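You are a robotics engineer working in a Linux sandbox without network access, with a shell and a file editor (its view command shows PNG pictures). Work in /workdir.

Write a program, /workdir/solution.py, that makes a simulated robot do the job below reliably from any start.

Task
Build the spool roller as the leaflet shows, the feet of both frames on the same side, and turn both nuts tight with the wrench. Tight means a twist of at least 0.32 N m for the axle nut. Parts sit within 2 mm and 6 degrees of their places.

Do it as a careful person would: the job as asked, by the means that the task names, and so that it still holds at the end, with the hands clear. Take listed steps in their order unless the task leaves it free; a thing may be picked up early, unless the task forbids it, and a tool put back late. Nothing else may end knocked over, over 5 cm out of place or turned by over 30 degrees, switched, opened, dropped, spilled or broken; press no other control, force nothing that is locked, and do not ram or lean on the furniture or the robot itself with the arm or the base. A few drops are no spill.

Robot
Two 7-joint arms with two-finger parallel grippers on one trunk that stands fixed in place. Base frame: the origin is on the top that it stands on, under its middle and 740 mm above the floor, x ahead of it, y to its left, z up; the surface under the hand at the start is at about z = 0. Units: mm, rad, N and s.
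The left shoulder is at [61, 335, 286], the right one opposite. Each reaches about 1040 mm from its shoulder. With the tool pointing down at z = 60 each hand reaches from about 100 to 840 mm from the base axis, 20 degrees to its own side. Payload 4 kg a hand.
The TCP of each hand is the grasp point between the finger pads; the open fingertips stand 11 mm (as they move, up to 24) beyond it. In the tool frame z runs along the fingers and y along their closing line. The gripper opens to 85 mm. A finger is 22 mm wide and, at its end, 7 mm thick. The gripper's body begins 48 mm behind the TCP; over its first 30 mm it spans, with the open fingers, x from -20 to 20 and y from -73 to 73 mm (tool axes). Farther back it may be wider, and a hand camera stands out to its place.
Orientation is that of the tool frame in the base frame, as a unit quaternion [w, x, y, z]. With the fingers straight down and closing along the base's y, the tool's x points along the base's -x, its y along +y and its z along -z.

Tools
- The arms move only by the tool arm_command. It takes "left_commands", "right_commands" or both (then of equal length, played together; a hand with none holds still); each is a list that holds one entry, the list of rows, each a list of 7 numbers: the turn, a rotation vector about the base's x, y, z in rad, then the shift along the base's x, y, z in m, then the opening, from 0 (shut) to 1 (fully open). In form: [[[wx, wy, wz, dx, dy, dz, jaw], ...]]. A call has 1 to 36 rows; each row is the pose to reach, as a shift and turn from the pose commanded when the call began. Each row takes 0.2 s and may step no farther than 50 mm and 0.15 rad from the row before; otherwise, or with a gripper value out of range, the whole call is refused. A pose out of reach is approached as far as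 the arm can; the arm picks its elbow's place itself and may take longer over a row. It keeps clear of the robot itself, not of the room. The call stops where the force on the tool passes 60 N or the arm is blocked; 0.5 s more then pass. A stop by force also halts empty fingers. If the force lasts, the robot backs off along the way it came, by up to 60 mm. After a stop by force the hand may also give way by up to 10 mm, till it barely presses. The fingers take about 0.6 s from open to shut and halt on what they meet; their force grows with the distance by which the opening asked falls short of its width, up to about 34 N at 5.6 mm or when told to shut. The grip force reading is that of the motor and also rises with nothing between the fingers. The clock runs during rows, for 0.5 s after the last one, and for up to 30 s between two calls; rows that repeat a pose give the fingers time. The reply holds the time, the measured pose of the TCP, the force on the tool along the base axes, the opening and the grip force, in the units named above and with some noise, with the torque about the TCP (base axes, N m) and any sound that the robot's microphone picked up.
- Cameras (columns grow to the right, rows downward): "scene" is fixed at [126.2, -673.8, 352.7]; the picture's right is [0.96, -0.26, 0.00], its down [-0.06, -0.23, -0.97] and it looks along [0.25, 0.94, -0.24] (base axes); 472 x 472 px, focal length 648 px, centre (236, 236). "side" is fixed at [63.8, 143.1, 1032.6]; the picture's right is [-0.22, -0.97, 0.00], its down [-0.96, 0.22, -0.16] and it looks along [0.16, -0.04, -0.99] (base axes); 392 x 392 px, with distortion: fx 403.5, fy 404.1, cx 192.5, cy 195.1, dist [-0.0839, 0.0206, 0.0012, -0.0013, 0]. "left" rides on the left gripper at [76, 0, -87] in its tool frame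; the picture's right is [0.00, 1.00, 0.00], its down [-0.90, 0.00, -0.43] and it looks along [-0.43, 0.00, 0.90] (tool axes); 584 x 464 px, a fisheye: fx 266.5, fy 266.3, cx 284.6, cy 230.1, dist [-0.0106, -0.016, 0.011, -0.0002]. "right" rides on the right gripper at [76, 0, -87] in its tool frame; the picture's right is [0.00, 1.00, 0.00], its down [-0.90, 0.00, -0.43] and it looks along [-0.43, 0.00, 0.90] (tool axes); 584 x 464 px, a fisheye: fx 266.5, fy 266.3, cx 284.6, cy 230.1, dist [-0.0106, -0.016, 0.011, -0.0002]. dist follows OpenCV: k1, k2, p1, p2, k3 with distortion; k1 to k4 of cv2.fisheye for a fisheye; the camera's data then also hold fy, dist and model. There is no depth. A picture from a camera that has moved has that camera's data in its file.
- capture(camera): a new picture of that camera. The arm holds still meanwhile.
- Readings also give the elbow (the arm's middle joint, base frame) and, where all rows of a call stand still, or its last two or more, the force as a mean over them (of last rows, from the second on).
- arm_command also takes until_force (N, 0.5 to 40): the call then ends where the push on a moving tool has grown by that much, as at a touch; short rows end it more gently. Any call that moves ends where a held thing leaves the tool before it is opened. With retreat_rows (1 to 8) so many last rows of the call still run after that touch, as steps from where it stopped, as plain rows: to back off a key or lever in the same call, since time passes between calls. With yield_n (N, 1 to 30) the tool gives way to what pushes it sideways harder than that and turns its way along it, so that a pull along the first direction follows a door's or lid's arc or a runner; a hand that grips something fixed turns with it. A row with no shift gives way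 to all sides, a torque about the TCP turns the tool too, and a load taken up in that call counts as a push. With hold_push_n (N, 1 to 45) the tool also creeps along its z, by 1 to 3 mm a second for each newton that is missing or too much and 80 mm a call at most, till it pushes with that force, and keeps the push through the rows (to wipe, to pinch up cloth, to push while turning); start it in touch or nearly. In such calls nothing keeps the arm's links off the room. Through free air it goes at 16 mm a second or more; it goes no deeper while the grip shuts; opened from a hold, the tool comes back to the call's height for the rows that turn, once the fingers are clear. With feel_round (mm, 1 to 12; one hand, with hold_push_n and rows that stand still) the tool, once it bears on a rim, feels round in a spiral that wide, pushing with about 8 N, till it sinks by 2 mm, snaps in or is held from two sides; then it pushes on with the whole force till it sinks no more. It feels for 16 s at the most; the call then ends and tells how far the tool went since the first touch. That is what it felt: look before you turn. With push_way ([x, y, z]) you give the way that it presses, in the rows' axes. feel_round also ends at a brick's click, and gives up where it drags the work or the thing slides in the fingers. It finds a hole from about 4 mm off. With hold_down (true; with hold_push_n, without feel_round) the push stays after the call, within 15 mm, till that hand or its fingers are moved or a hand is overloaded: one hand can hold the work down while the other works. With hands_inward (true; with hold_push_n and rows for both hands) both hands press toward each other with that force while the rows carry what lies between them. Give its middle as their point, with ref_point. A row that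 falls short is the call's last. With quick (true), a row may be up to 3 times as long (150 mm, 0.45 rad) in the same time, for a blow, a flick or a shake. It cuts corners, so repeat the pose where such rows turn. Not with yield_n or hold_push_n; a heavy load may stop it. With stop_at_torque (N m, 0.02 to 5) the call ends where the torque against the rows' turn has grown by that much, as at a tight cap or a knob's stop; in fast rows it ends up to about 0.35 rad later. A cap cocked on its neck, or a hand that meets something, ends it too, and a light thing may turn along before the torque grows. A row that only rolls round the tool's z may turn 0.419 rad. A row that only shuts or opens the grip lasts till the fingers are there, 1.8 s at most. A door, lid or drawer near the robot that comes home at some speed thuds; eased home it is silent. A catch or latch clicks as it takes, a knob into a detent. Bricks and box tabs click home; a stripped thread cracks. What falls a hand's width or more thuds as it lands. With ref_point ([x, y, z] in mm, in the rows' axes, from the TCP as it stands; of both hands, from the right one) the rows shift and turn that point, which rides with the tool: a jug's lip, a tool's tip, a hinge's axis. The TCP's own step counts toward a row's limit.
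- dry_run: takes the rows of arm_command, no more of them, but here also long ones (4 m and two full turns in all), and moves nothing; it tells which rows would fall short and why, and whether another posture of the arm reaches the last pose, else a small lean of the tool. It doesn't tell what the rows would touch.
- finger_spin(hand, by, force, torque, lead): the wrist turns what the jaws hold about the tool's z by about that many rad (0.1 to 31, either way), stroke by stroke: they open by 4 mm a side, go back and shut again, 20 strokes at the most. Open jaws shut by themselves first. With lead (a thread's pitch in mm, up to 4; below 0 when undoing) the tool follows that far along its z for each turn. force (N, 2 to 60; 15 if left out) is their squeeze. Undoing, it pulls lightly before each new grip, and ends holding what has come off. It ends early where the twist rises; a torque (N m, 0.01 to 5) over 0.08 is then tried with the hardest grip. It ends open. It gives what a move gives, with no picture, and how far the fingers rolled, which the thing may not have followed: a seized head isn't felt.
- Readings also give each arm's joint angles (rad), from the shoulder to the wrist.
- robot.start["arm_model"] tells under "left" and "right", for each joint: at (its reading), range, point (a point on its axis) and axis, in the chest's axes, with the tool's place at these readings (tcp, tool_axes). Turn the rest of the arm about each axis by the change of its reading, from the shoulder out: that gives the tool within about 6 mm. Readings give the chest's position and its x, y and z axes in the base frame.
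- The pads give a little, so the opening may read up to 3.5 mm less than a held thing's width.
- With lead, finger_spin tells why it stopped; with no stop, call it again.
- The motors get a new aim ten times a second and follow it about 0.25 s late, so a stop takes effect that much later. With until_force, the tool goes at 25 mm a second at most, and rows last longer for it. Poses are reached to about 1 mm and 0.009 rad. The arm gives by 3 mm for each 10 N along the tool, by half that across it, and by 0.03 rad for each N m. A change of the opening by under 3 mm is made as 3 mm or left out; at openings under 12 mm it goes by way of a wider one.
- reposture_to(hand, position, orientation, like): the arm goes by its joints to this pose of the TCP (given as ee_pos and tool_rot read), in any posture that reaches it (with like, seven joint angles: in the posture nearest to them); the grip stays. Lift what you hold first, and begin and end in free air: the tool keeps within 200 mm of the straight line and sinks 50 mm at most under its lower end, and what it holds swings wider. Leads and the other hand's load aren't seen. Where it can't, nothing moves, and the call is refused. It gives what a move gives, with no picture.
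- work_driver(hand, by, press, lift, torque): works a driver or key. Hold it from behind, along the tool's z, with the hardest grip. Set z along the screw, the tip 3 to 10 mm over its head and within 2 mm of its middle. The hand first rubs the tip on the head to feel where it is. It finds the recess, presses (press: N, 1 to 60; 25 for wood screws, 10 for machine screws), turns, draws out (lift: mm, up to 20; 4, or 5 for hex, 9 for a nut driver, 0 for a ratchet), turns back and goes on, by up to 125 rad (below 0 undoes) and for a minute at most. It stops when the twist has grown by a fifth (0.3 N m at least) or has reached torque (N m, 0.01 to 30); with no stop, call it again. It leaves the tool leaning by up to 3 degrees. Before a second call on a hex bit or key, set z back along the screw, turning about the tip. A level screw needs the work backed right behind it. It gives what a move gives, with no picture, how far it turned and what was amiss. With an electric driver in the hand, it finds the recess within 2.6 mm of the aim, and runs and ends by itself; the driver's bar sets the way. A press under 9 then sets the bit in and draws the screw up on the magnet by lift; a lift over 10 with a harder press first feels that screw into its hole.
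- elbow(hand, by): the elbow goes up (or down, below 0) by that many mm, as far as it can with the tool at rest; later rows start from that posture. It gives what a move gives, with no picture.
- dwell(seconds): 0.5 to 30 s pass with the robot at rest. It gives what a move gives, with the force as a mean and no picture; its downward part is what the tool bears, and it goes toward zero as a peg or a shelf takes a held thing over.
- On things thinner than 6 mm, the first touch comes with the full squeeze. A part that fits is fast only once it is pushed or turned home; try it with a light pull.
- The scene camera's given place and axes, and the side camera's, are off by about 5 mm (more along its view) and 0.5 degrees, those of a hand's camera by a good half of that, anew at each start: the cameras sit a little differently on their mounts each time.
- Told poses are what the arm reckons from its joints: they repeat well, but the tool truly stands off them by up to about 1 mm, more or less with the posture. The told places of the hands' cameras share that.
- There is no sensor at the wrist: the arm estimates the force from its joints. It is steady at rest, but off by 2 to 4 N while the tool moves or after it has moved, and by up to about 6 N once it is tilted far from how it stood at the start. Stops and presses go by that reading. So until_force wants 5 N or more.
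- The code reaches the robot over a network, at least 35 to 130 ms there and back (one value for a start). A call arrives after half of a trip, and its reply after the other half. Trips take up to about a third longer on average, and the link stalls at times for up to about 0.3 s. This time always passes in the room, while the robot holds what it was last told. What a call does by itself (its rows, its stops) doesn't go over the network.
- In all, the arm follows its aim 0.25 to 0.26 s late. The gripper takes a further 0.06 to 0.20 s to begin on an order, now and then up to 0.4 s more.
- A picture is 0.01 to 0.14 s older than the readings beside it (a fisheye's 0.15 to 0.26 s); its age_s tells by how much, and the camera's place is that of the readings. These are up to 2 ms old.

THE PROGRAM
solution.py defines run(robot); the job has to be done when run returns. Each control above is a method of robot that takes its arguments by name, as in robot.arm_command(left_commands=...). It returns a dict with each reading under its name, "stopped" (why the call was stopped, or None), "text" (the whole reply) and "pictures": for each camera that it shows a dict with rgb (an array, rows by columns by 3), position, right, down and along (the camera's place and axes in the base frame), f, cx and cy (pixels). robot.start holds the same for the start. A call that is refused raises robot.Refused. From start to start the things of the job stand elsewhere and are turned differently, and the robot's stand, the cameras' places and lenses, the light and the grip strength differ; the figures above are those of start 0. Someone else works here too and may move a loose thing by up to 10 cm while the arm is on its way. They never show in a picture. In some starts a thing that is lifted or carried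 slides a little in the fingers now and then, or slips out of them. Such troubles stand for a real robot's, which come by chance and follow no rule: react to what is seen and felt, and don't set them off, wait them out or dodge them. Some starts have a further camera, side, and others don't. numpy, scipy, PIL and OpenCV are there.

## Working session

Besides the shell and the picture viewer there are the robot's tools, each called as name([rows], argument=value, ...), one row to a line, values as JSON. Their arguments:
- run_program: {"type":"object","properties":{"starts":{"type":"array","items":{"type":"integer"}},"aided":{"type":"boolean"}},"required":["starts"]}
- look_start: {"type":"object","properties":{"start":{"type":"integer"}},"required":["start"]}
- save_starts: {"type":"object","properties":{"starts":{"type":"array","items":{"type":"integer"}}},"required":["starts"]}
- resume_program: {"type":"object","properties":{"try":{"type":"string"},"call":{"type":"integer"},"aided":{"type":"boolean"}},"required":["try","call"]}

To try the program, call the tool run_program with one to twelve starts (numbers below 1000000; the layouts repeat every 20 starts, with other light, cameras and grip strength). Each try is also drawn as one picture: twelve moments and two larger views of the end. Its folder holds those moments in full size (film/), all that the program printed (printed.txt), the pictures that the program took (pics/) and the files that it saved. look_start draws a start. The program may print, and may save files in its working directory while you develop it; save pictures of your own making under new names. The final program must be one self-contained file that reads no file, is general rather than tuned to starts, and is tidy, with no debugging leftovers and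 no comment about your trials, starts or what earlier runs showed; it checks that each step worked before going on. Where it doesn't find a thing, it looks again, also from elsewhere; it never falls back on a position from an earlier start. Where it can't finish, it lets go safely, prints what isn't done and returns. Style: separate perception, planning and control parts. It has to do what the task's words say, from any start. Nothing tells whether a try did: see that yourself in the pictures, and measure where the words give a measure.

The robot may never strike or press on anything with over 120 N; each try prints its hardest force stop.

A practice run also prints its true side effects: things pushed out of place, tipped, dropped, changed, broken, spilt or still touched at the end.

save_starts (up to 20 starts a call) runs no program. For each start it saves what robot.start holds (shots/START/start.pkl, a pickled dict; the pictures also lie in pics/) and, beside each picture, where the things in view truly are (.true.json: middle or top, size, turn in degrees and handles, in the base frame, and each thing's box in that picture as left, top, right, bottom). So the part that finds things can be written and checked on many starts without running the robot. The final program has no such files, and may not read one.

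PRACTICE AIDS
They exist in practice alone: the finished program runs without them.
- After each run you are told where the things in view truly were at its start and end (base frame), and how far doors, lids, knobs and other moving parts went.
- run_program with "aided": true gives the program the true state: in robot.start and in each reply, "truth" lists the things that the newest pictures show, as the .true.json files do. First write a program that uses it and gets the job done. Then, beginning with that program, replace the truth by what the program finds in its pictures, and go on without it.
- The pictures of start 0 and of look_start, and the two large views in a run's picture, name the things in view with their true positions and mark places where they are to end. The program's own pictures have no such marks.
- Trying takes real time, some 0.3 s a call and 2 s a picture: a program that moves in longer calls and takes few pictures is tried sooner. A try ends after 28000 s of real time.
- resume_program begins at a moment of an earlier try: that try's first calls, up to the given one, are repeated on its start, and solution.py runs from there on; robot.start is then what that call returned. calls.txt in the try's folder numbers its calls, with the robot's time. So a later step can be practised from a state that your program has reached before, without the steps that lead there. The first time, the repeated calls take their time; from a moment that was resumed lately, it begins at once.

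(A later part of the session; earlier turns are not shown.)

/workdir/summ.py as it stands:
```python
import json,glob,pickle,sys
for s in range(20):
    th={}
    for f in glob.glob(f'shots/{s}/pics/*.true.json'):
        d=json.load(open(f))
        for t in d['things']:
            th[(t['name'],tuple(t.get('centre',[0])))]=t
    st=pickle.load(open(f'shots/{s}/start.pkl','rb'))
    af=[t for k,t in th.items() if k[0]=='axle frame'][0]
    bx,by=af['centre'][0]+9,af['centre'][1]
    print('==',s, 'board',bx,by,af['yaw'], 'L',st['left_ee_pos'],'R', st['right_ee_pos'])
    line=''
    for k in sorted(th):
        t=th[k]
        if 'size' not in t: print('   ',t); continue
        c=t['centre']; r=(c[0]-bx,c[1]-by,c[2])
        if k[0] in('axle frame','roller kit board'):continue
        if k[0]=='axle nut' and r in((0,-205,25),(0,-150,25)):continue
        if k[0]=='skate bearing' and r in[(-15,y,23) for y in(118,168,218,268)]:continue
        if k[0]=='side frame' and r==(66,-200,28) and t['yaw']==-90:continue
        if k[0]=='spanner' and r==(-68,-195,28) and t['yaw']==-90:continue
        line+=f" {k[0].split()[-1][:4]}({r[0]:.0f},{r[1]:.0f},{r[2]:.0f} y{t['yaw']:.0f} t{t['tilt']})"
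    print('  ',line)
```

View /tmp/a.png

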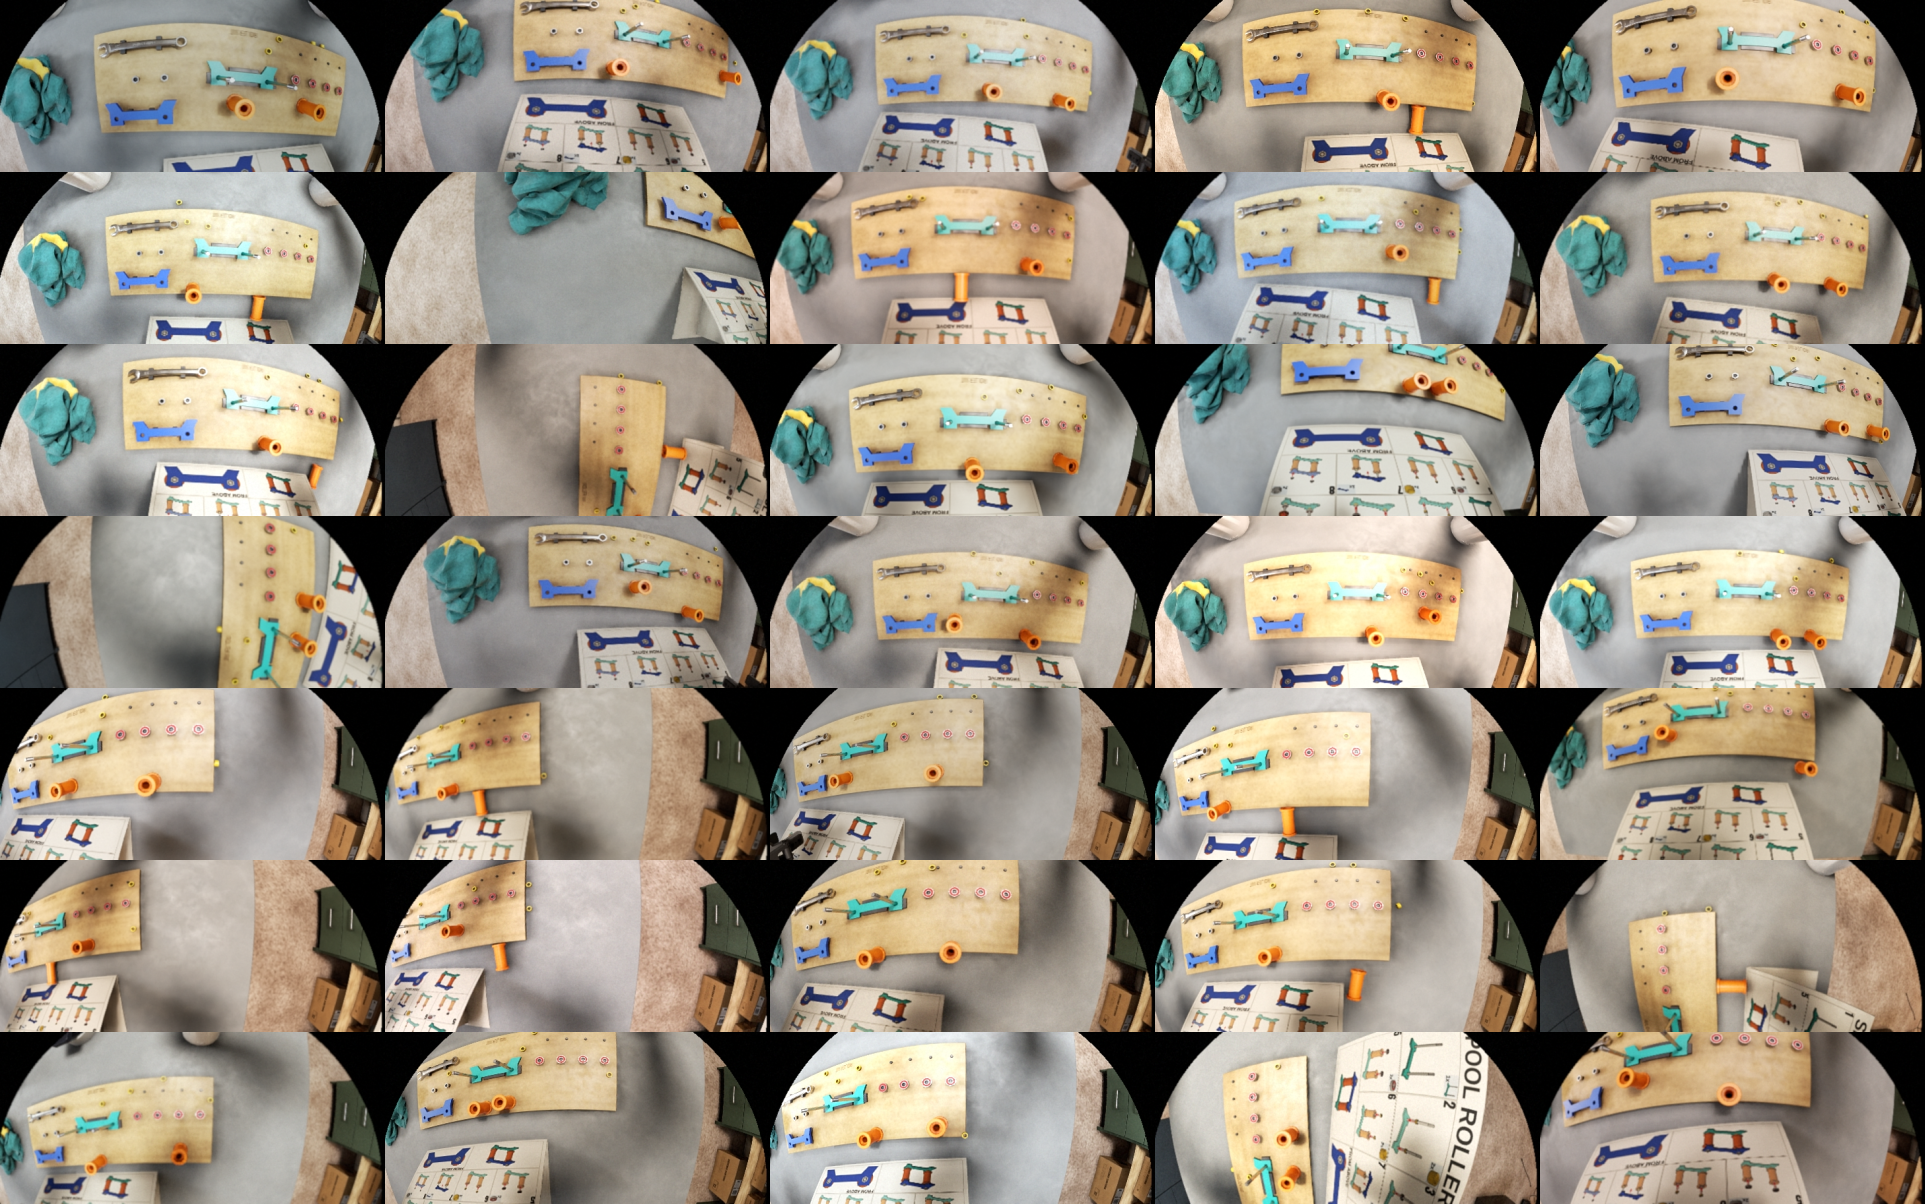

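```bash
cd /workdir; ls; ls dev runs; cat dev/xlib.py; cat dev/cam.py; cat dev/mont.py
```

```text
dev
pics
runs
shots
solution.py
start0
summ.py
dev:
cam.py
mont.py
short.sh
x1.py
x2.py
x3.py
x4.py
xlib.py

runs:
002_start0
003_start0
004_start17
005_start17
006_start13
006_start17
007_start14
007_start17
007_start34
007_start37
import numpy as np, time, pickle, os, json
from scipy.spatial.transform import Rotation as Rot
np.set_printoptions(suppress=True,precision=2,linewidth=200)
def q2R(q): return Rot.from_quat([q[1],q[2],q[3],q[0]]).as_matrix()
DOWN=np.diag([-1.,1,-1])
def Rz(a): return Rot.from_rotvec([0,0,a]).as_matrix()
def Ry(a): return Rot.from_rotvec([0,a,0]).as_matrix()
def tip(w): return 11+np.sqrt(57.5**2-(w/2-5.6)**2)-44.1
class H:
    def __init__(s,robot,h):
        s.robot,s.h=robot,h; s.jaw=min(1,robot.start[h+'_gripper_width']/85.); s.take(robot.start); s.sync()
    def take(s,r):
        s.r=r; s.p=np.array(r[s.h+'_ee_pos']); s.R=q2R(r[s.h+'_tool_rot']); s.w=r[s.h+'_gripper_width']; s.f=np.array(r[s.h+'_wrist_force'])
    def sync(s): s.cp,s.cR=s.p.copy(),s.R.copy()
    def show(s,tag):
        r=s.r; extra=[l for l in r['text'].split('\n') if not l.startswith(('t:','left_','right_','chest','left joints','right joints'))]
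        print(tag,s.h[0],'t',r['t'],s.p,'F',s.f,'T',r[s.h+'_wrist_torque'],'w',s.w,r[s.h+'_finger_force'],'j7',r[s.h+'_joint angles'][6],r['stopped'] or '',extra or '')
    def move(s,p=None,R=None,jaw=None,step=40,settle=1,tag='',**k):
        p=s.cp if p is None else np.array(p,float); R=s.cR if R is None else R
        if jaw is not None: s.jaw=jaw
        d=p-s.cp; w=Rot.from_matrix(R@s.cR.T).as_rotvec()
        n=int(max(1,np.ceil(np.linalg.norm(d)/step),np.ceil(np.linalg.norm(w)/0.14)))
        rows=[list(w*i/n)+list(d*i/n/1000)+[s.jaw] for i in list(range(1,n+1))+[n]*settle]
        r=s.robot.arm_command(**{s.h+'_commands':[rows]},**k); s.take(r)
        if r['stopped'] or 'hold_push_n' in k or 'yield_n' in k or np.linalg.norm(s.p-p)>5: s.sync()
        else: s.cp,s.cR=p.copy(),R.copy()
        if tag: s.show(tag)
        return r
    def rel(s,d,**k): return s.move(s.cp+np.array(d,float),**k)
    def grip(s,w,tag=''): return s.move(jaw=w/85.,settle=0,tag=tag)
    def cap(s,c=None):
        r=s.robot.capture(camera=c or s.h); d=r['pictures'][c or s.h]
        with open('caps.jsonl','a') as f: f.write(json.dumps(dict(taken=str(r.get('taken')),h=s.h,p=list(s.p),R=s.R.tolist(),w=s.w,cam=list(map(float,d['position'])),j=list(s.r[s.h+'_joint angles'])))+'\n')
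        if 'truth' in r: s.truth=r['truth']
        return d
def things(tr,name): return [t for t in (tr['things'] if isinstance(tr,dict) else tr) if t['name']==name]
import json,cv2,numpy as np
def load(f):
    d=json.load(open(f[:-4]+'.json')); d={k:(np.array(v) if isinstance(v,list) else v) for k,v in d.items()}
    d['rgb']=cv2.imread(f)[...,::-1].copy(); return d
def project(d,P):
    A=np.array([d['right'],d['down'],d['along']]); q=(np.asarray(P,float)-d['position'])@A.T
    r=np.hypot(q[...,0],q[...,1]); th=np.arctan2(r,q[...,2]); k=d['dist']; t2=th*th
    s=th*(1+t2*(k[0]+t2*(k[1]+t2*(k[2]+t2*k[3]))))/np.maximum(r,1e-9)
    return np.stack([d['cx']+d['f']*q[...,0]*s,d['cy']+d['fy']*q[...,1]*s],-1)
def ortho(d,c,half,z,res,grid=0):
    xs=np.arange(-half[0],half[0],res)+c[0]; ys=np.arange(-half[1],half[1],res)+c[1]
    X,Y=np.meshgrid(xs,ys,indexing='ij'); uv=project(d,np.stack([X,Y,X*0+z],-1)).astype(np.float32)
    im=cv2.remap(d['rgb'][...,::-1].copy(),uv[...,0],uv[...,1],cv2.INTER_CUBIC)
    if grid:
        for x in np.arange(np.ceil(xs[0]/grid)*grid,xs[-1],grid):
            i=int(round((x-xs[0])/res)); im[i,::4]=(0,0,255); cv2.putText(im,'%d'%x,(0,i),0,0.4,(0,0,0),1)
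        for y in np.arange(np.ceil(ys[0]/grid)*grid,ys[-1],grid):
            i=int(round((y-ys[0])/res)); im[::4,i]=(0,0,255); cv2.putText(im,'%d'%y,(i,10),0,0.4,(0,0,0),1)
    return im
import sys,cv2,numpy as np
# usage: mont.py out cols scale crop(x0,y0,x1,y1 or -) files...
out,cols,sc,crop=sys.argv[1],int(sys.argv[2]),float(sys.argv[3]),sys.argv[4]
ims=[]
for f in sys.argv[5:]:
    im=cv2.imread(f)
    if crop!='-':
        a=[int(v) for v in crop.split(',')]; im=im[a[1]:a[3],a[0]:a[2]]
    im=cv2.resize(im,None,fx=sc,fy=sc,interpolation=cv2.INTER_CUBIC if sc>=1 else cv2.INTER_AREA)
    cv2.putText(im,f.split('/')[-1][:-4],(5,18),0,0.55,(0,0,255),2)
    ims.append(im)
h=max(i.shape[0] for i in ims);w=max(i.shape[1] for i in ims)
ims=[cv2.copyMakeBorder(i,0,h-i.shape[0],0,w-i.shape[1],0) for i in ims]
while len(ims)%cols: ims.append(ims[0]*0)
cv2.imwrite(out,np.vstack([np.hstack(ims[i:i+cols]) for i in range(0,len(ims),cols)]))
```

```bash
cd /workdir; cat dev/x4.py; python3 summ.py | head -60
```

```text
def run(robot):
    R=H(robot,'right'); L=H(robot,'left')
    tr=robot.start['truth']
    L.move([400,450,330]); 
    af=things(tr,'axle frame')[0]['centre']; bx,by=af[0]+9,af[1]
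    AX=[np.array([bx,by-50.]),np.array([bx,by+50.])]
    sp=sorted([t['centre'] for t in things(tr,'axle spacer')],key=lambda c:c[1]); ro=sorted([t['centre'] for t in things(tr,'flanged roller')],key=lambda c:c[1])
    be=[[bx-15,by+y] for y in(118,168,218,268)]
    top=[190]; psi=[0]
    def go(p,yaw,tilt=0,**k):
        while abs(yaw-psi[0])>2.2:
            psi[0]+=np.sign(yaw-psi[0])*2; R.move(R.cp,Rz(psi[0])@DOWN,settle=0)
        psi[0]=yaw; R.move(p,Rz(yaw)@Ry(tilt)@DOWN,**k)
    for yaw in (0,-np.pi/2,-np.pi,-1.4*np.pi):
        go([bx,by,175],yaw,settle=2,tag='cal'); R.cap()
    Y=-np.pi
    def pick(x,y,ztip,w,yaw=Y):
        go([x,y,top[0]],yaw,jaw=(w+14)/85,settle=0)
        R.move([x,y,ztip+tip(w)],step=30,settle=2); R.grip(0,'grip'); R.rel([0,0,25],step=12,settle=0);R.move([x,y,top[0]+(50 if w==36 else 0)],settle=0)
    def over(a,below,yaw=Y):
        go([*a,R.cp[2]],yaw,settle=0); R.move([*a,126+below+4],step=25,settle=2,tag='over')
    def leave(w,a):
        R.grip(w+12); R.move([*R.cp[:2],top[0]],settle=1); R.cap(); print([(t['name'],t['centre'],t['tilt']) for t in R.truth if 'tilt' in t and np.hypot(*(np.array(t['centre'][:2])-a))<15])
    def press(xy,z,fmax=45):
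        f0=0
        for i in range(14):
            left=R.p[2]-z
            step=8 if i==0 else (min(30,left-2) if left>5 else 3)
            R.move([*(R.cp[:2]+0.8*(xy-R.p[:2])),R.cp[2]-step],step=6,settle=1,tag=' press')
            if R.f[2]>fmax or (left<2 and R.f[2]>f0+7): break
            if left>2: f0=R.f[2]
        R.move([*xy,R.p[2]+3],settle=0)
    def spacer(c,a,z):
        pick(c[0],c[1],c[2]-2.5,13); over(a,tip(13)+1.5)
        r=R.rel([0,0,-12],step=4,until_force=6,tag='ins')
        if r['stopped']: R.move(settle=3,hold_push_n=10,feel_round=3,tag='feel')
        R.move([*R.cp[:2],z],step=15); leave(13,a)
    def bearing(c,a):
        pick(*c,19,22); over(a,tip(22)); R.rel([0,0,-8],step=4,tag='b1'); R.rel([0,0,-8],step=4,tag='b2'); R.cap(); R.move([*R.cp[:2],R.p[2]],settle=0); R.grip(30); R.move([*a,126+tip(10)+10],settle=1); R.cap()
        print([(t['name'],t['centre'],t['tilt']) for t in R.truth if 'tilt' in t and np.hypot(*(np.array(t['centre'][:2])-a))<15])
    for i in(0,1): spacer(sp[i],AX[i],84)
    for i in(0,1):
        bearing(be[i],AX[i]); th=np.radians(34); yaw=np.radians(-165); T=Rz(yaw)@Ry(th)@DOWN
        off=-T@np.array([-11,0,tip(10.5)]); xy=AX[i]+off[:2]
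        go([*xy,135+off[2]],yaw,th,jaw=10.8/85,settle=2,tag='tilt'); R.cap(); R.move([*xy,126+off[2]],settle=0)
        press(xy,37+off[2]); R.cap(); R.grip(20); R.move([*xy,top[0]],settle=0); leave(22,AX[i])
    for i in(0,1):
        pick(ro[i][0],ro[i][1],60,36,-2.8); over(AX[i],tip(36)+46); R.move([*AX[i],112],step=15,tag='in'); R.rel([0,0,-14],step=4,until_force=8,tag='seat'); leave(36,AX[i])
    for i in(0,1):
        bearing(be[2+i],AX[i]); R.grip(10.8); R.move([*AX[i],126+tip(10.5)],settle=0); press(AX[i],100+tip(10.5)); leave(10,AX[i])
    for i in(0,1): spacer(sp[2+i],AX[i],128)
    pick(bx+66+9-5,by-200,24,18,-np.pi/2); over([bx-5,by],tip(18),-np.pi/2); R.cap()
    r=R.rel([0,0,-12],step=4,until_force=6,tag='ins')
    if r['stopped']: R.move(settle=3,hold_push_n=10,feel_round=3,tag='feel')
    R.move([*R.cp[:2],130],step=4,until_force=8,tag='slide'); leave(18,np.array([bx-9,by]))
    for i in (0,1):
        pick(bx,by-150-55*i,23,13); over(AX[i],tip(13)+1); R.cap()
        r=R.rel([0,0,-10],step=2,until_force=6,tag='ins'); R.cap()
        for k in range(4):
            r=robot.finger_spin(hand='right',by=25,lead=1.25); R.take(r); R.sync(); R.jaw=R.w/85; R.show('spin'); R.cap(); print([t for t in R.truth if t['name']=='axle nut' and t['centre'][2]>50])
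            if R.p[2]<141.8 or r['stopped']: break
        leave(13,AX[i])
== 0 board 305.0 110.0 -90.0 L [405.5, 477.9, 341.4] R [376.2, -0.7, 272.0]
    spac(-115,209,6 y89 t90) spac(-114,179,6 y90 t90) spac(-96,76,18 y121 t0) spac(-65,51,18 y140 t0) roll(41,152,48 y-43 t0) roll(48,-14,48 y-175 t0)
== 1 board 255.0 10.0 -90.0 L [353.1, 128.3, 370.0] R [432.9, -156.7, 329.0]
    spac(-116,43,6 y89 t90) spac(-81,-21,18 y-19 t0) spac(-63,-52,18 y154 t0) spac(-17,349,4 y-46 t0) roll(43,274,48 y-46 t0) roll(82,-74,48 y-14 t0) leaf(249,-81,133 y-92 t0)
== 2 board 305.0 -90.0 -90.0 L [431.6, 158.8, 276.5] R [423.1, -178.8, 358.8]
    spac(-117,72,4 y135 t0) spac(-68,75,18 y179 t0) spac(-55,-77,18 y110 t0) spac(51,305,6 y0 t90) roll(78,-16,48 y142 t0) roll(87,179,48 y-61 t0) leaf(244,-95,133 y-95 t0)
== 3 board 255.0 60.0 -90.0 L [385.9, 438.9, 360.6] R [376.2, 1.0, 322.0]
    spac(-104,-3,18 y41 t0) spac(-103,-114,18 y-70 t0) spac(-97,82,18 y-43 t0) roll(97,35,48 y59 t0) roll(146,123,17 y91 t90) leaf(284,63,133 y-88 t0)
== 4 board 305.0 -90.0 -90.0 L [434.2, 151.3, 342.9] R [437.2, -144.0, 262.6]
    spac(-119,279,4 y-127 t0) spac(-118,198,4 y-19 t0) spac(-53,90,18 y68 t0) spac(53,307,4 y-31 t0) roll(66,-54,48 y125 t0) roll(74,191,48 y-126 t0) leaf(258,-121,133 y-98 t0)
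== 5 board 305.0 10.0 -90.0 L [388.2, 247.0, 319.8] R [367.8, -78.8, 364.4]
    spac(-130,-108,4 y-114 t180) spac(-74,-88,18 y-167 t0) spac(-64,-38,18 y-2 t0) spac(-50,247,18 y-79 t0) roll(97,-74,48 y-175 t0) roll(144,108,17 y-91 t90) leaf(278,15,133 y-91 t0)
== 6 board 255.0 -90.0 -90.0 L [459.7, -17.1, 372.6] R [495.9, -541.2, 275.4]
    {'name': 'teal t-shirt', 'centre': [242.0, -583.0, 44.0], 'corners': [[390.0, -648.0, 7.0], [343.0, -499.0, 2.0], [167.0, -520.0, 61.0], [171.0, -674.0, 3.0]], 'top_z': 144.0, 'own_corners': [[250.0, -677.0, 3.0], [223.0, -573.0, 2.0], [371.0, -664.0, 12.0], [183.0, -652.0, 1.0]], 'lies_open': 0.12, 'neck': [275.0, -473.0, 5.0], 'box': [-8, 6, 107, 168]}
    spac(-105,-78,18 y-178 t0) spac(-83,-8,18 y147 t0) spac(-72,39,18 y23 t0) spac(-55,76,18 y-23 t0) roll(51,-73,48 y17 t0) roll(133,265,34 y28 t0) leaf(281,21,133 y-88 t0)
== 7 board 255.0 60.0 -90.0 L [404.1, 479.2, 366.7] R [374.4, 39.3, 352.7]
    spac(-87,-132,18 y92 t0) spac(-79,-100,18 y128 t0) spac(-66,281,18 y157 t0) spac(54,285,18 y-71 t0) roll(80,153,48 y-66 t0) roll(143,-10,23 y124 t81) leaf(272,15,133 y-90 t0)
== 8 board 255.0 60.0 -90.0 L [426.4, 476.9, 358.0] R [373.7, 45.3, 351.2]
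    spac(-73,-63,18 y-99 t0) spac(-53,160,18 y50 t0) spac(-37,308,4 y-11 t0) spac(29,309,4 y128 t0) roll(55,104,48 y66 t0) roll(146,230,17 y94 t90) leaf(249,-49,133 y-96 t0)
== 9 board 305.0 -90.0 -90.0 L [451.8, 82.2, 288.7] R [410.8, -204.7, 343.2]
    spac(-120,294,6 y110 t90) spac(-99,62,18 y-133 t0) spac(-85,5,18 y-20 t0) spac(-74,124,18 y124 t0) roll(104,162,48 y-112 t0) roll(105,2,48 y-61 t0) leaf(274,-76,133 y-97 t0)
== 10 board 305.0 -40.0 -90.0 L [432.9, 155.0, 319.7] R [418.9, -190.1, 337.1]
    spac(-120,171,4 y-136 t180) spac(-119,217,4 y95 t0) spac(-78,37,18 y179 t0) spac(-23,319,7 y-146 t90) roll(88,37,48 y-84 t0) roll(167,224,18 y-98 t90) leaf(252,-18,133 y-93 t0)
== 11 board 549.0 -54.0 0.0 L [364.6, 91.3, 338.8] R [426.1, -173.4, 353.8]
    nut(141,9,25 y0 t0) nut(196,9,25 y0 t0) spac(-316,-2,4 y-155 t0) spac(-316,103,4 y141 t0) spac(43,-51,18 y-75 t0) spac(88,-11,18 y31 t0) roll(-132,155,18 y0 t90) roll(78,77,48 y-137 t0) leaf(33,286,133 y0 t0) fram(191,75,28 y0 t0) bear(-277,-6,23 y0 t0) bear(-227,-6,23 y0 t0) bear(-177,-6,23 y0 t0) bear(-127,-6,23 y0 t0)
== 12 board 305.0 60.0 -90.0 L [346.0, 303.2, 351.5] R [375.3, 24.4, 320.7]
    spac(-104,182,18 y-19 t0) spac(-80,101,18 y-148 t0) spac(-57,22,18 y41 t0) spac(-51,292,18 y12 t0) roll(74,221,48 y-73 t0) roll(98,-1,48 y-175 t0) leaf(236,-51,133 y-89 t0)
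== 13 board 255.0 -40.0 -90.0 L [433.6, 152.8, 353.7] R [500.5, -210.8, 300.4]
    spac(-100,103,18 y168 t0) spac(-54,76,18 y-101 t0) spac(-36,-146,18 y96 t0) spac(20,280,18 y150 t0) roll(83,39,48 y-18 t0) roll(88,-26,48 y120 t0) leaf(281,-79,133 y-90 t0)
== 14 board 305.0 -90.0 -90.0 L [417.6, 193.0, 316.3] R [478.8, -258.0, 327.4]
    spac(-95,-59,18 y-105 t0) spac(-79,50,18 y87 t0) spac(-61,-16,18 y-4 t0) spac(105,298,18 y-167 t0) roll(80,243,48 y-38 t0) roll(94,89,48 y169 t0) leaf(263,95,133 y-89 t0)
== 15 board 549.0 -54.0 0.0 L [437.7, 140.7, 307.1] R [494.9, -225.2, 270.8]
    nut(141,9,25 y0 t0) spac(-290,55,18 y60 t0) spac(-49,-105,6 y0 t90) spac(-30,-47,18 y50 t0) spac(66,-63,18 y165 t0) roll(-131,81,48 y128 t0) roll(-38,77,48 y-107 t0) leaf(-109,262,133 y-5 t0) fram(191,75,28 y0 t0) bear(-277,-6,23 y0 t0) bear(-227,-6,23 y0 t0) bear(-177,-6,23 y0 t0) bear(-127,-6,23 y0 t0) span(186,-59,28 y0 t2)
== 16 board 255.0 -40.0 -90.0 L [449.0, 99.7, 266.4] R [396.9, -232.0, 372.3]
    spac(-135,270,4 y-111 t180) spac(-78,-38,18 y117 t0) spac(-74,-89,18 y-127 t0) spac(-74,3,18 y-156 t0) roll(53,-30,48 y-170 t0) roll(101,140,48 y165 t0) leaf(257,38,133 y-86 t0)
== 17 board 305.0 10.0 -90.0 L [501.9, 376.4, 274.6] R [369.6, -69.7, 361.2]
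    spac(-105,-44,18 y39 t0) spac(-99,105,18 y168 t0) spac(-75,270,18 y-90 t0) spac(-58,19,18 y-17 t0) roll(63,-87,48 y-3 t0) roll(97,98,48 y37 t0) leaf(245,73,133 y-93 t0)
== 18 board 305.0 10.0 -90.0 L [464.8, 420.5, 357.1] R [375.4, -25.8, 360.6]
    spac(-71,114,18 y-158 t0) spac(-67,160,18 y-47 t0) spac(-49,196,18 y90 t0) spac(-46,310,4 y173 t0) roll(36,180,48 y-125 t0) roll(96,39,48 y-122 t0) leaf(278,-16,133 y-86 t0)
== 19 board 305.0 10.0 -90.0 L [476.1, 425.7, 359.0] R [374.5, -35.7, 359.0]
    spac(-120,239,4 y171 t0) spac(-115,89,6 y-90 t90) spac(-99,-16,18 y40 t0) spac(-46,124,18 y87 t0) roll(103,181,48 y175 t0) roll(106,83,48 y0 t0) leaf(249,-3,133 y-89 t0)
```

View /workdir/start0/pics/000_right.png

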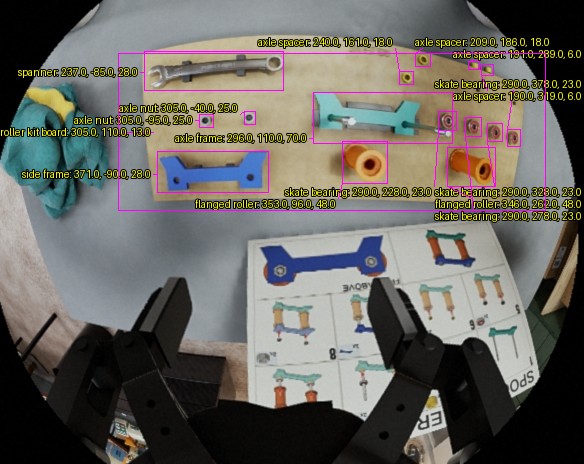

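```bash
cd /workdir; ls shots/0 shots/0/pics runs/003_start0 runs/003_start0/pics runs/007_start17/pics | head -150; cat shots/0/pics/000_right.true.json | head -c 3500
```

```text
runs/003_start0:
calls.txt
film
film.png
pics
printed.txt
solution.py

runs/003_start0/pics:
000_left.json
000_left.png
000_right.json
000_right.png
000_scene.json
000_scene.png
000_side.json
000_side.png
003_right.json
003_right.png
005_right.json
005_right.png
009_right.json
009_right.png
011_right.json
011_right.png
013_right.json
013_right.png
016_right.json
016_right.png
018_right.json
018_right.png
021_right.json
021_right.png
025_left.json
025_left.png
028_left.json
028_left.png
032_left.json
032_left.png
036_left.json
036_left.png

runs/007_start17/pics:
000_left.json
000_left.png
000_right.json
000_right.png
000_scene.json
000_scene.png
000_side.json
000_side.png
003_right.json
003_right.png
006_right.json
006_right.png
008_right.json
008_right.png
011_right.json
011_right.png
026_right.json
026_right.png
040_right.json
040_right.png
053_right.json
053_right.png
057_right.json
057_right.png
060_right.json
060_right.png
070_right.json
070_right.png
076_right.json
076_right.png
088_right.json
088_right.png
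093_right.json
093_right.png
095_right.json
095_right.png
107_right.json
107_right.png
112_right.json
112_right.png
127_right.json
127_right.png
141_right.json
141_right.png
152_right.json
152_right.png
156_right.json
156_right.png
169_right.json
169_right.png
180_right.json
180_right.png
185_right.json
185_right.png
202_right.json
202_right.png
216_right.json
216_right.png
231_right.json
231_right.png
240_right.json
240_right.png
247_right.json
247_right.png
255_right.json
255_right.png
258_right.json
258_right.png
261_right.json
261_right.png
264_right.json
264_right.png
267_right.json
267_right.png
270_right.json
270_right.png
278_right.json
278_right.png
280_right.json
280_right.png
283_right.json
283_right.png
286_right.json
286_right.png

shots/0:
pics
start.pkl

shots/0/pics:
000_left.json
000_left.png
000_left.true.json
000_right.json
000_right.png
000_right.true.json
000_scene.json
000_scene.png
000_scene.true.json
000_side.json
000_side.png
000_side.true.json
{"time_s": 0.0, "things": [{"name": "axle spacer", "centre": [191.0, 289.0, 6.0], "size": [13.0, 13.0, 8.0], "yaw": 90.0, "tilt": 90, "foot_top_z": [-3.0, 16.0], "box": [468, 61, 479, 69]}, {"name": "axle spacer", "centre": [209.0, 186.0, 18.0], "size": [13.0, 13.0, 8.0], "yaw": 121.0, "tilt": 0, "foot_top_z": [14.0, 22.0], "box": [415, 53, 430, 66]}, {"name": "skate bearing", "centre": [290.0, 378.0, 23.0], "size": [22.0, 22.0, 7.0], "yaw": -90.0, "tilt": 0, "foot_top_z": [19.0, 26.0], "box": [507, 129, 520, 146]}, {"name": "skate bearing", "centre": [290.0, 328.0, 23.0], "size": [22.0, 22.0, 7.0], "yaw": -90.0, "tilt": 0, "foot_top_z": [19.0, 26.0], "box": [487, 123, 502, 141]}, {"name": "flanged roller", "centre": [346.0, 262.0, 48.0], "size": [36.0, 36.0, 68.0], "yaw": -43.0, "tilt": 0, "foot_top_z": [14.0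, 82.0], "box": [447, 147, 495, 186]}, {"name": "axle spacer", "centre": [190.0, 319.0, 6.0], "size": [13.0, 13.0, 8.0], "yaw": 89.0, "tilt": 90, "foot_top_z": [-2.0, 14.0], "box": [481, 64, 493, 75]}, {"name": "axle spacer", "centre": [240.0, 161.0, 18.0], "size": [13.0, 13.0, 8.0], "yaw": 140.0, "tilt": 0, "foot_top_z": [14.0, 22.0], "box": [399, 71, 413, 84]}, {"name": "skate bearing", "centre": [290.0, 278.0, 23.0], "size": [22.0, 22.0, 7.0], "yaw": -90.0, "tilt": 0, "foot_top_z": [19.0, 26.0], "box": [465, 117, 481, 136]}, {"name": "skate bearing", "centre": [290.0, 228.0, 23.0], "size": [22.0, 22.0, 7.0], "yaw": -90.0, "tilt": 0, "foot_top_z": [19.0, 26.0], "box": [438, 111, 456, 130]}, {"name": "flanged roller", "centre": [353.0, 96.0, 48.0], "size": [36.0, 36.0, 68.0], "yaw": -175.0, "tilt": 0, "foot_top_z": [14.0, 82.0], "box": [342, 141, 387, 183]}, {"name": "side frame", "centre": [371.0, -90.0, 28.0], "size": [144.0, 46.0, 8.0], "yaw": -90.0, "tilt": 0, "foot_top_z": [24.0, 32.0], "box": [157, 151, 268, 192]}, {"name": "axle nut", "centre": [305.0, -40.0, 25.0], "size": [13.0, 15.0, 6.0], "yaw": -90.0, "tilt": 0, "foot_top_z": [22.0, 28.0], "box": [244, 111, 255, 124]}, {"name": "axle nut", "centre": [305.0, -95.0, 25.0], "size": [13.0, 15.0, 6.0], "yaw": -90.0, "tilt": 0, "foot_top_z": [22.0, 28.0], "box": [199, 114, 213, 127]}, {"name": "axle frame", "centre": [296.0, 110.0, 70.0], "size": [144.0, 46.0, 112.0], "yaw": -90.0, "tilt": 0, "foot_top_z": [14.0, 126.0], "box": [313, 92, 452, 143]}, {"name": "roller kit board", "centre": [305.0, 110.0, 13.0], "size": [600.0, 220.0, 26.0], "yaw": -90.0, "tilt": 0, "foot_top_z": [0.0, 26.0], "box": [118, 53, 545, 210]}, {"name": "spanner", "centre": [237.0, -85.0, 28.0], "size": [174.0, 30.0, 9.0], "yaw": -90.0, "tilt":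 2, "foot_top_z": [23.0, 33.0], "handles": [[236.0, -86.0, 28.0]], "box": [144, 51, 283, 90]}]}
```

```bash
cd /workdir; python3 dev/mont.py pics/m1.png 3 1 - runs/003_start0/pics/00{3,5,9}_right.png runs/003_start0/pics/01{1,3,6}_right.png; python3 dev/mont.py pics/m2.png 3 1 - runs/007_start17/pics/{003,006,026,040,053,070}_right.png
```

```text
(no output)
```

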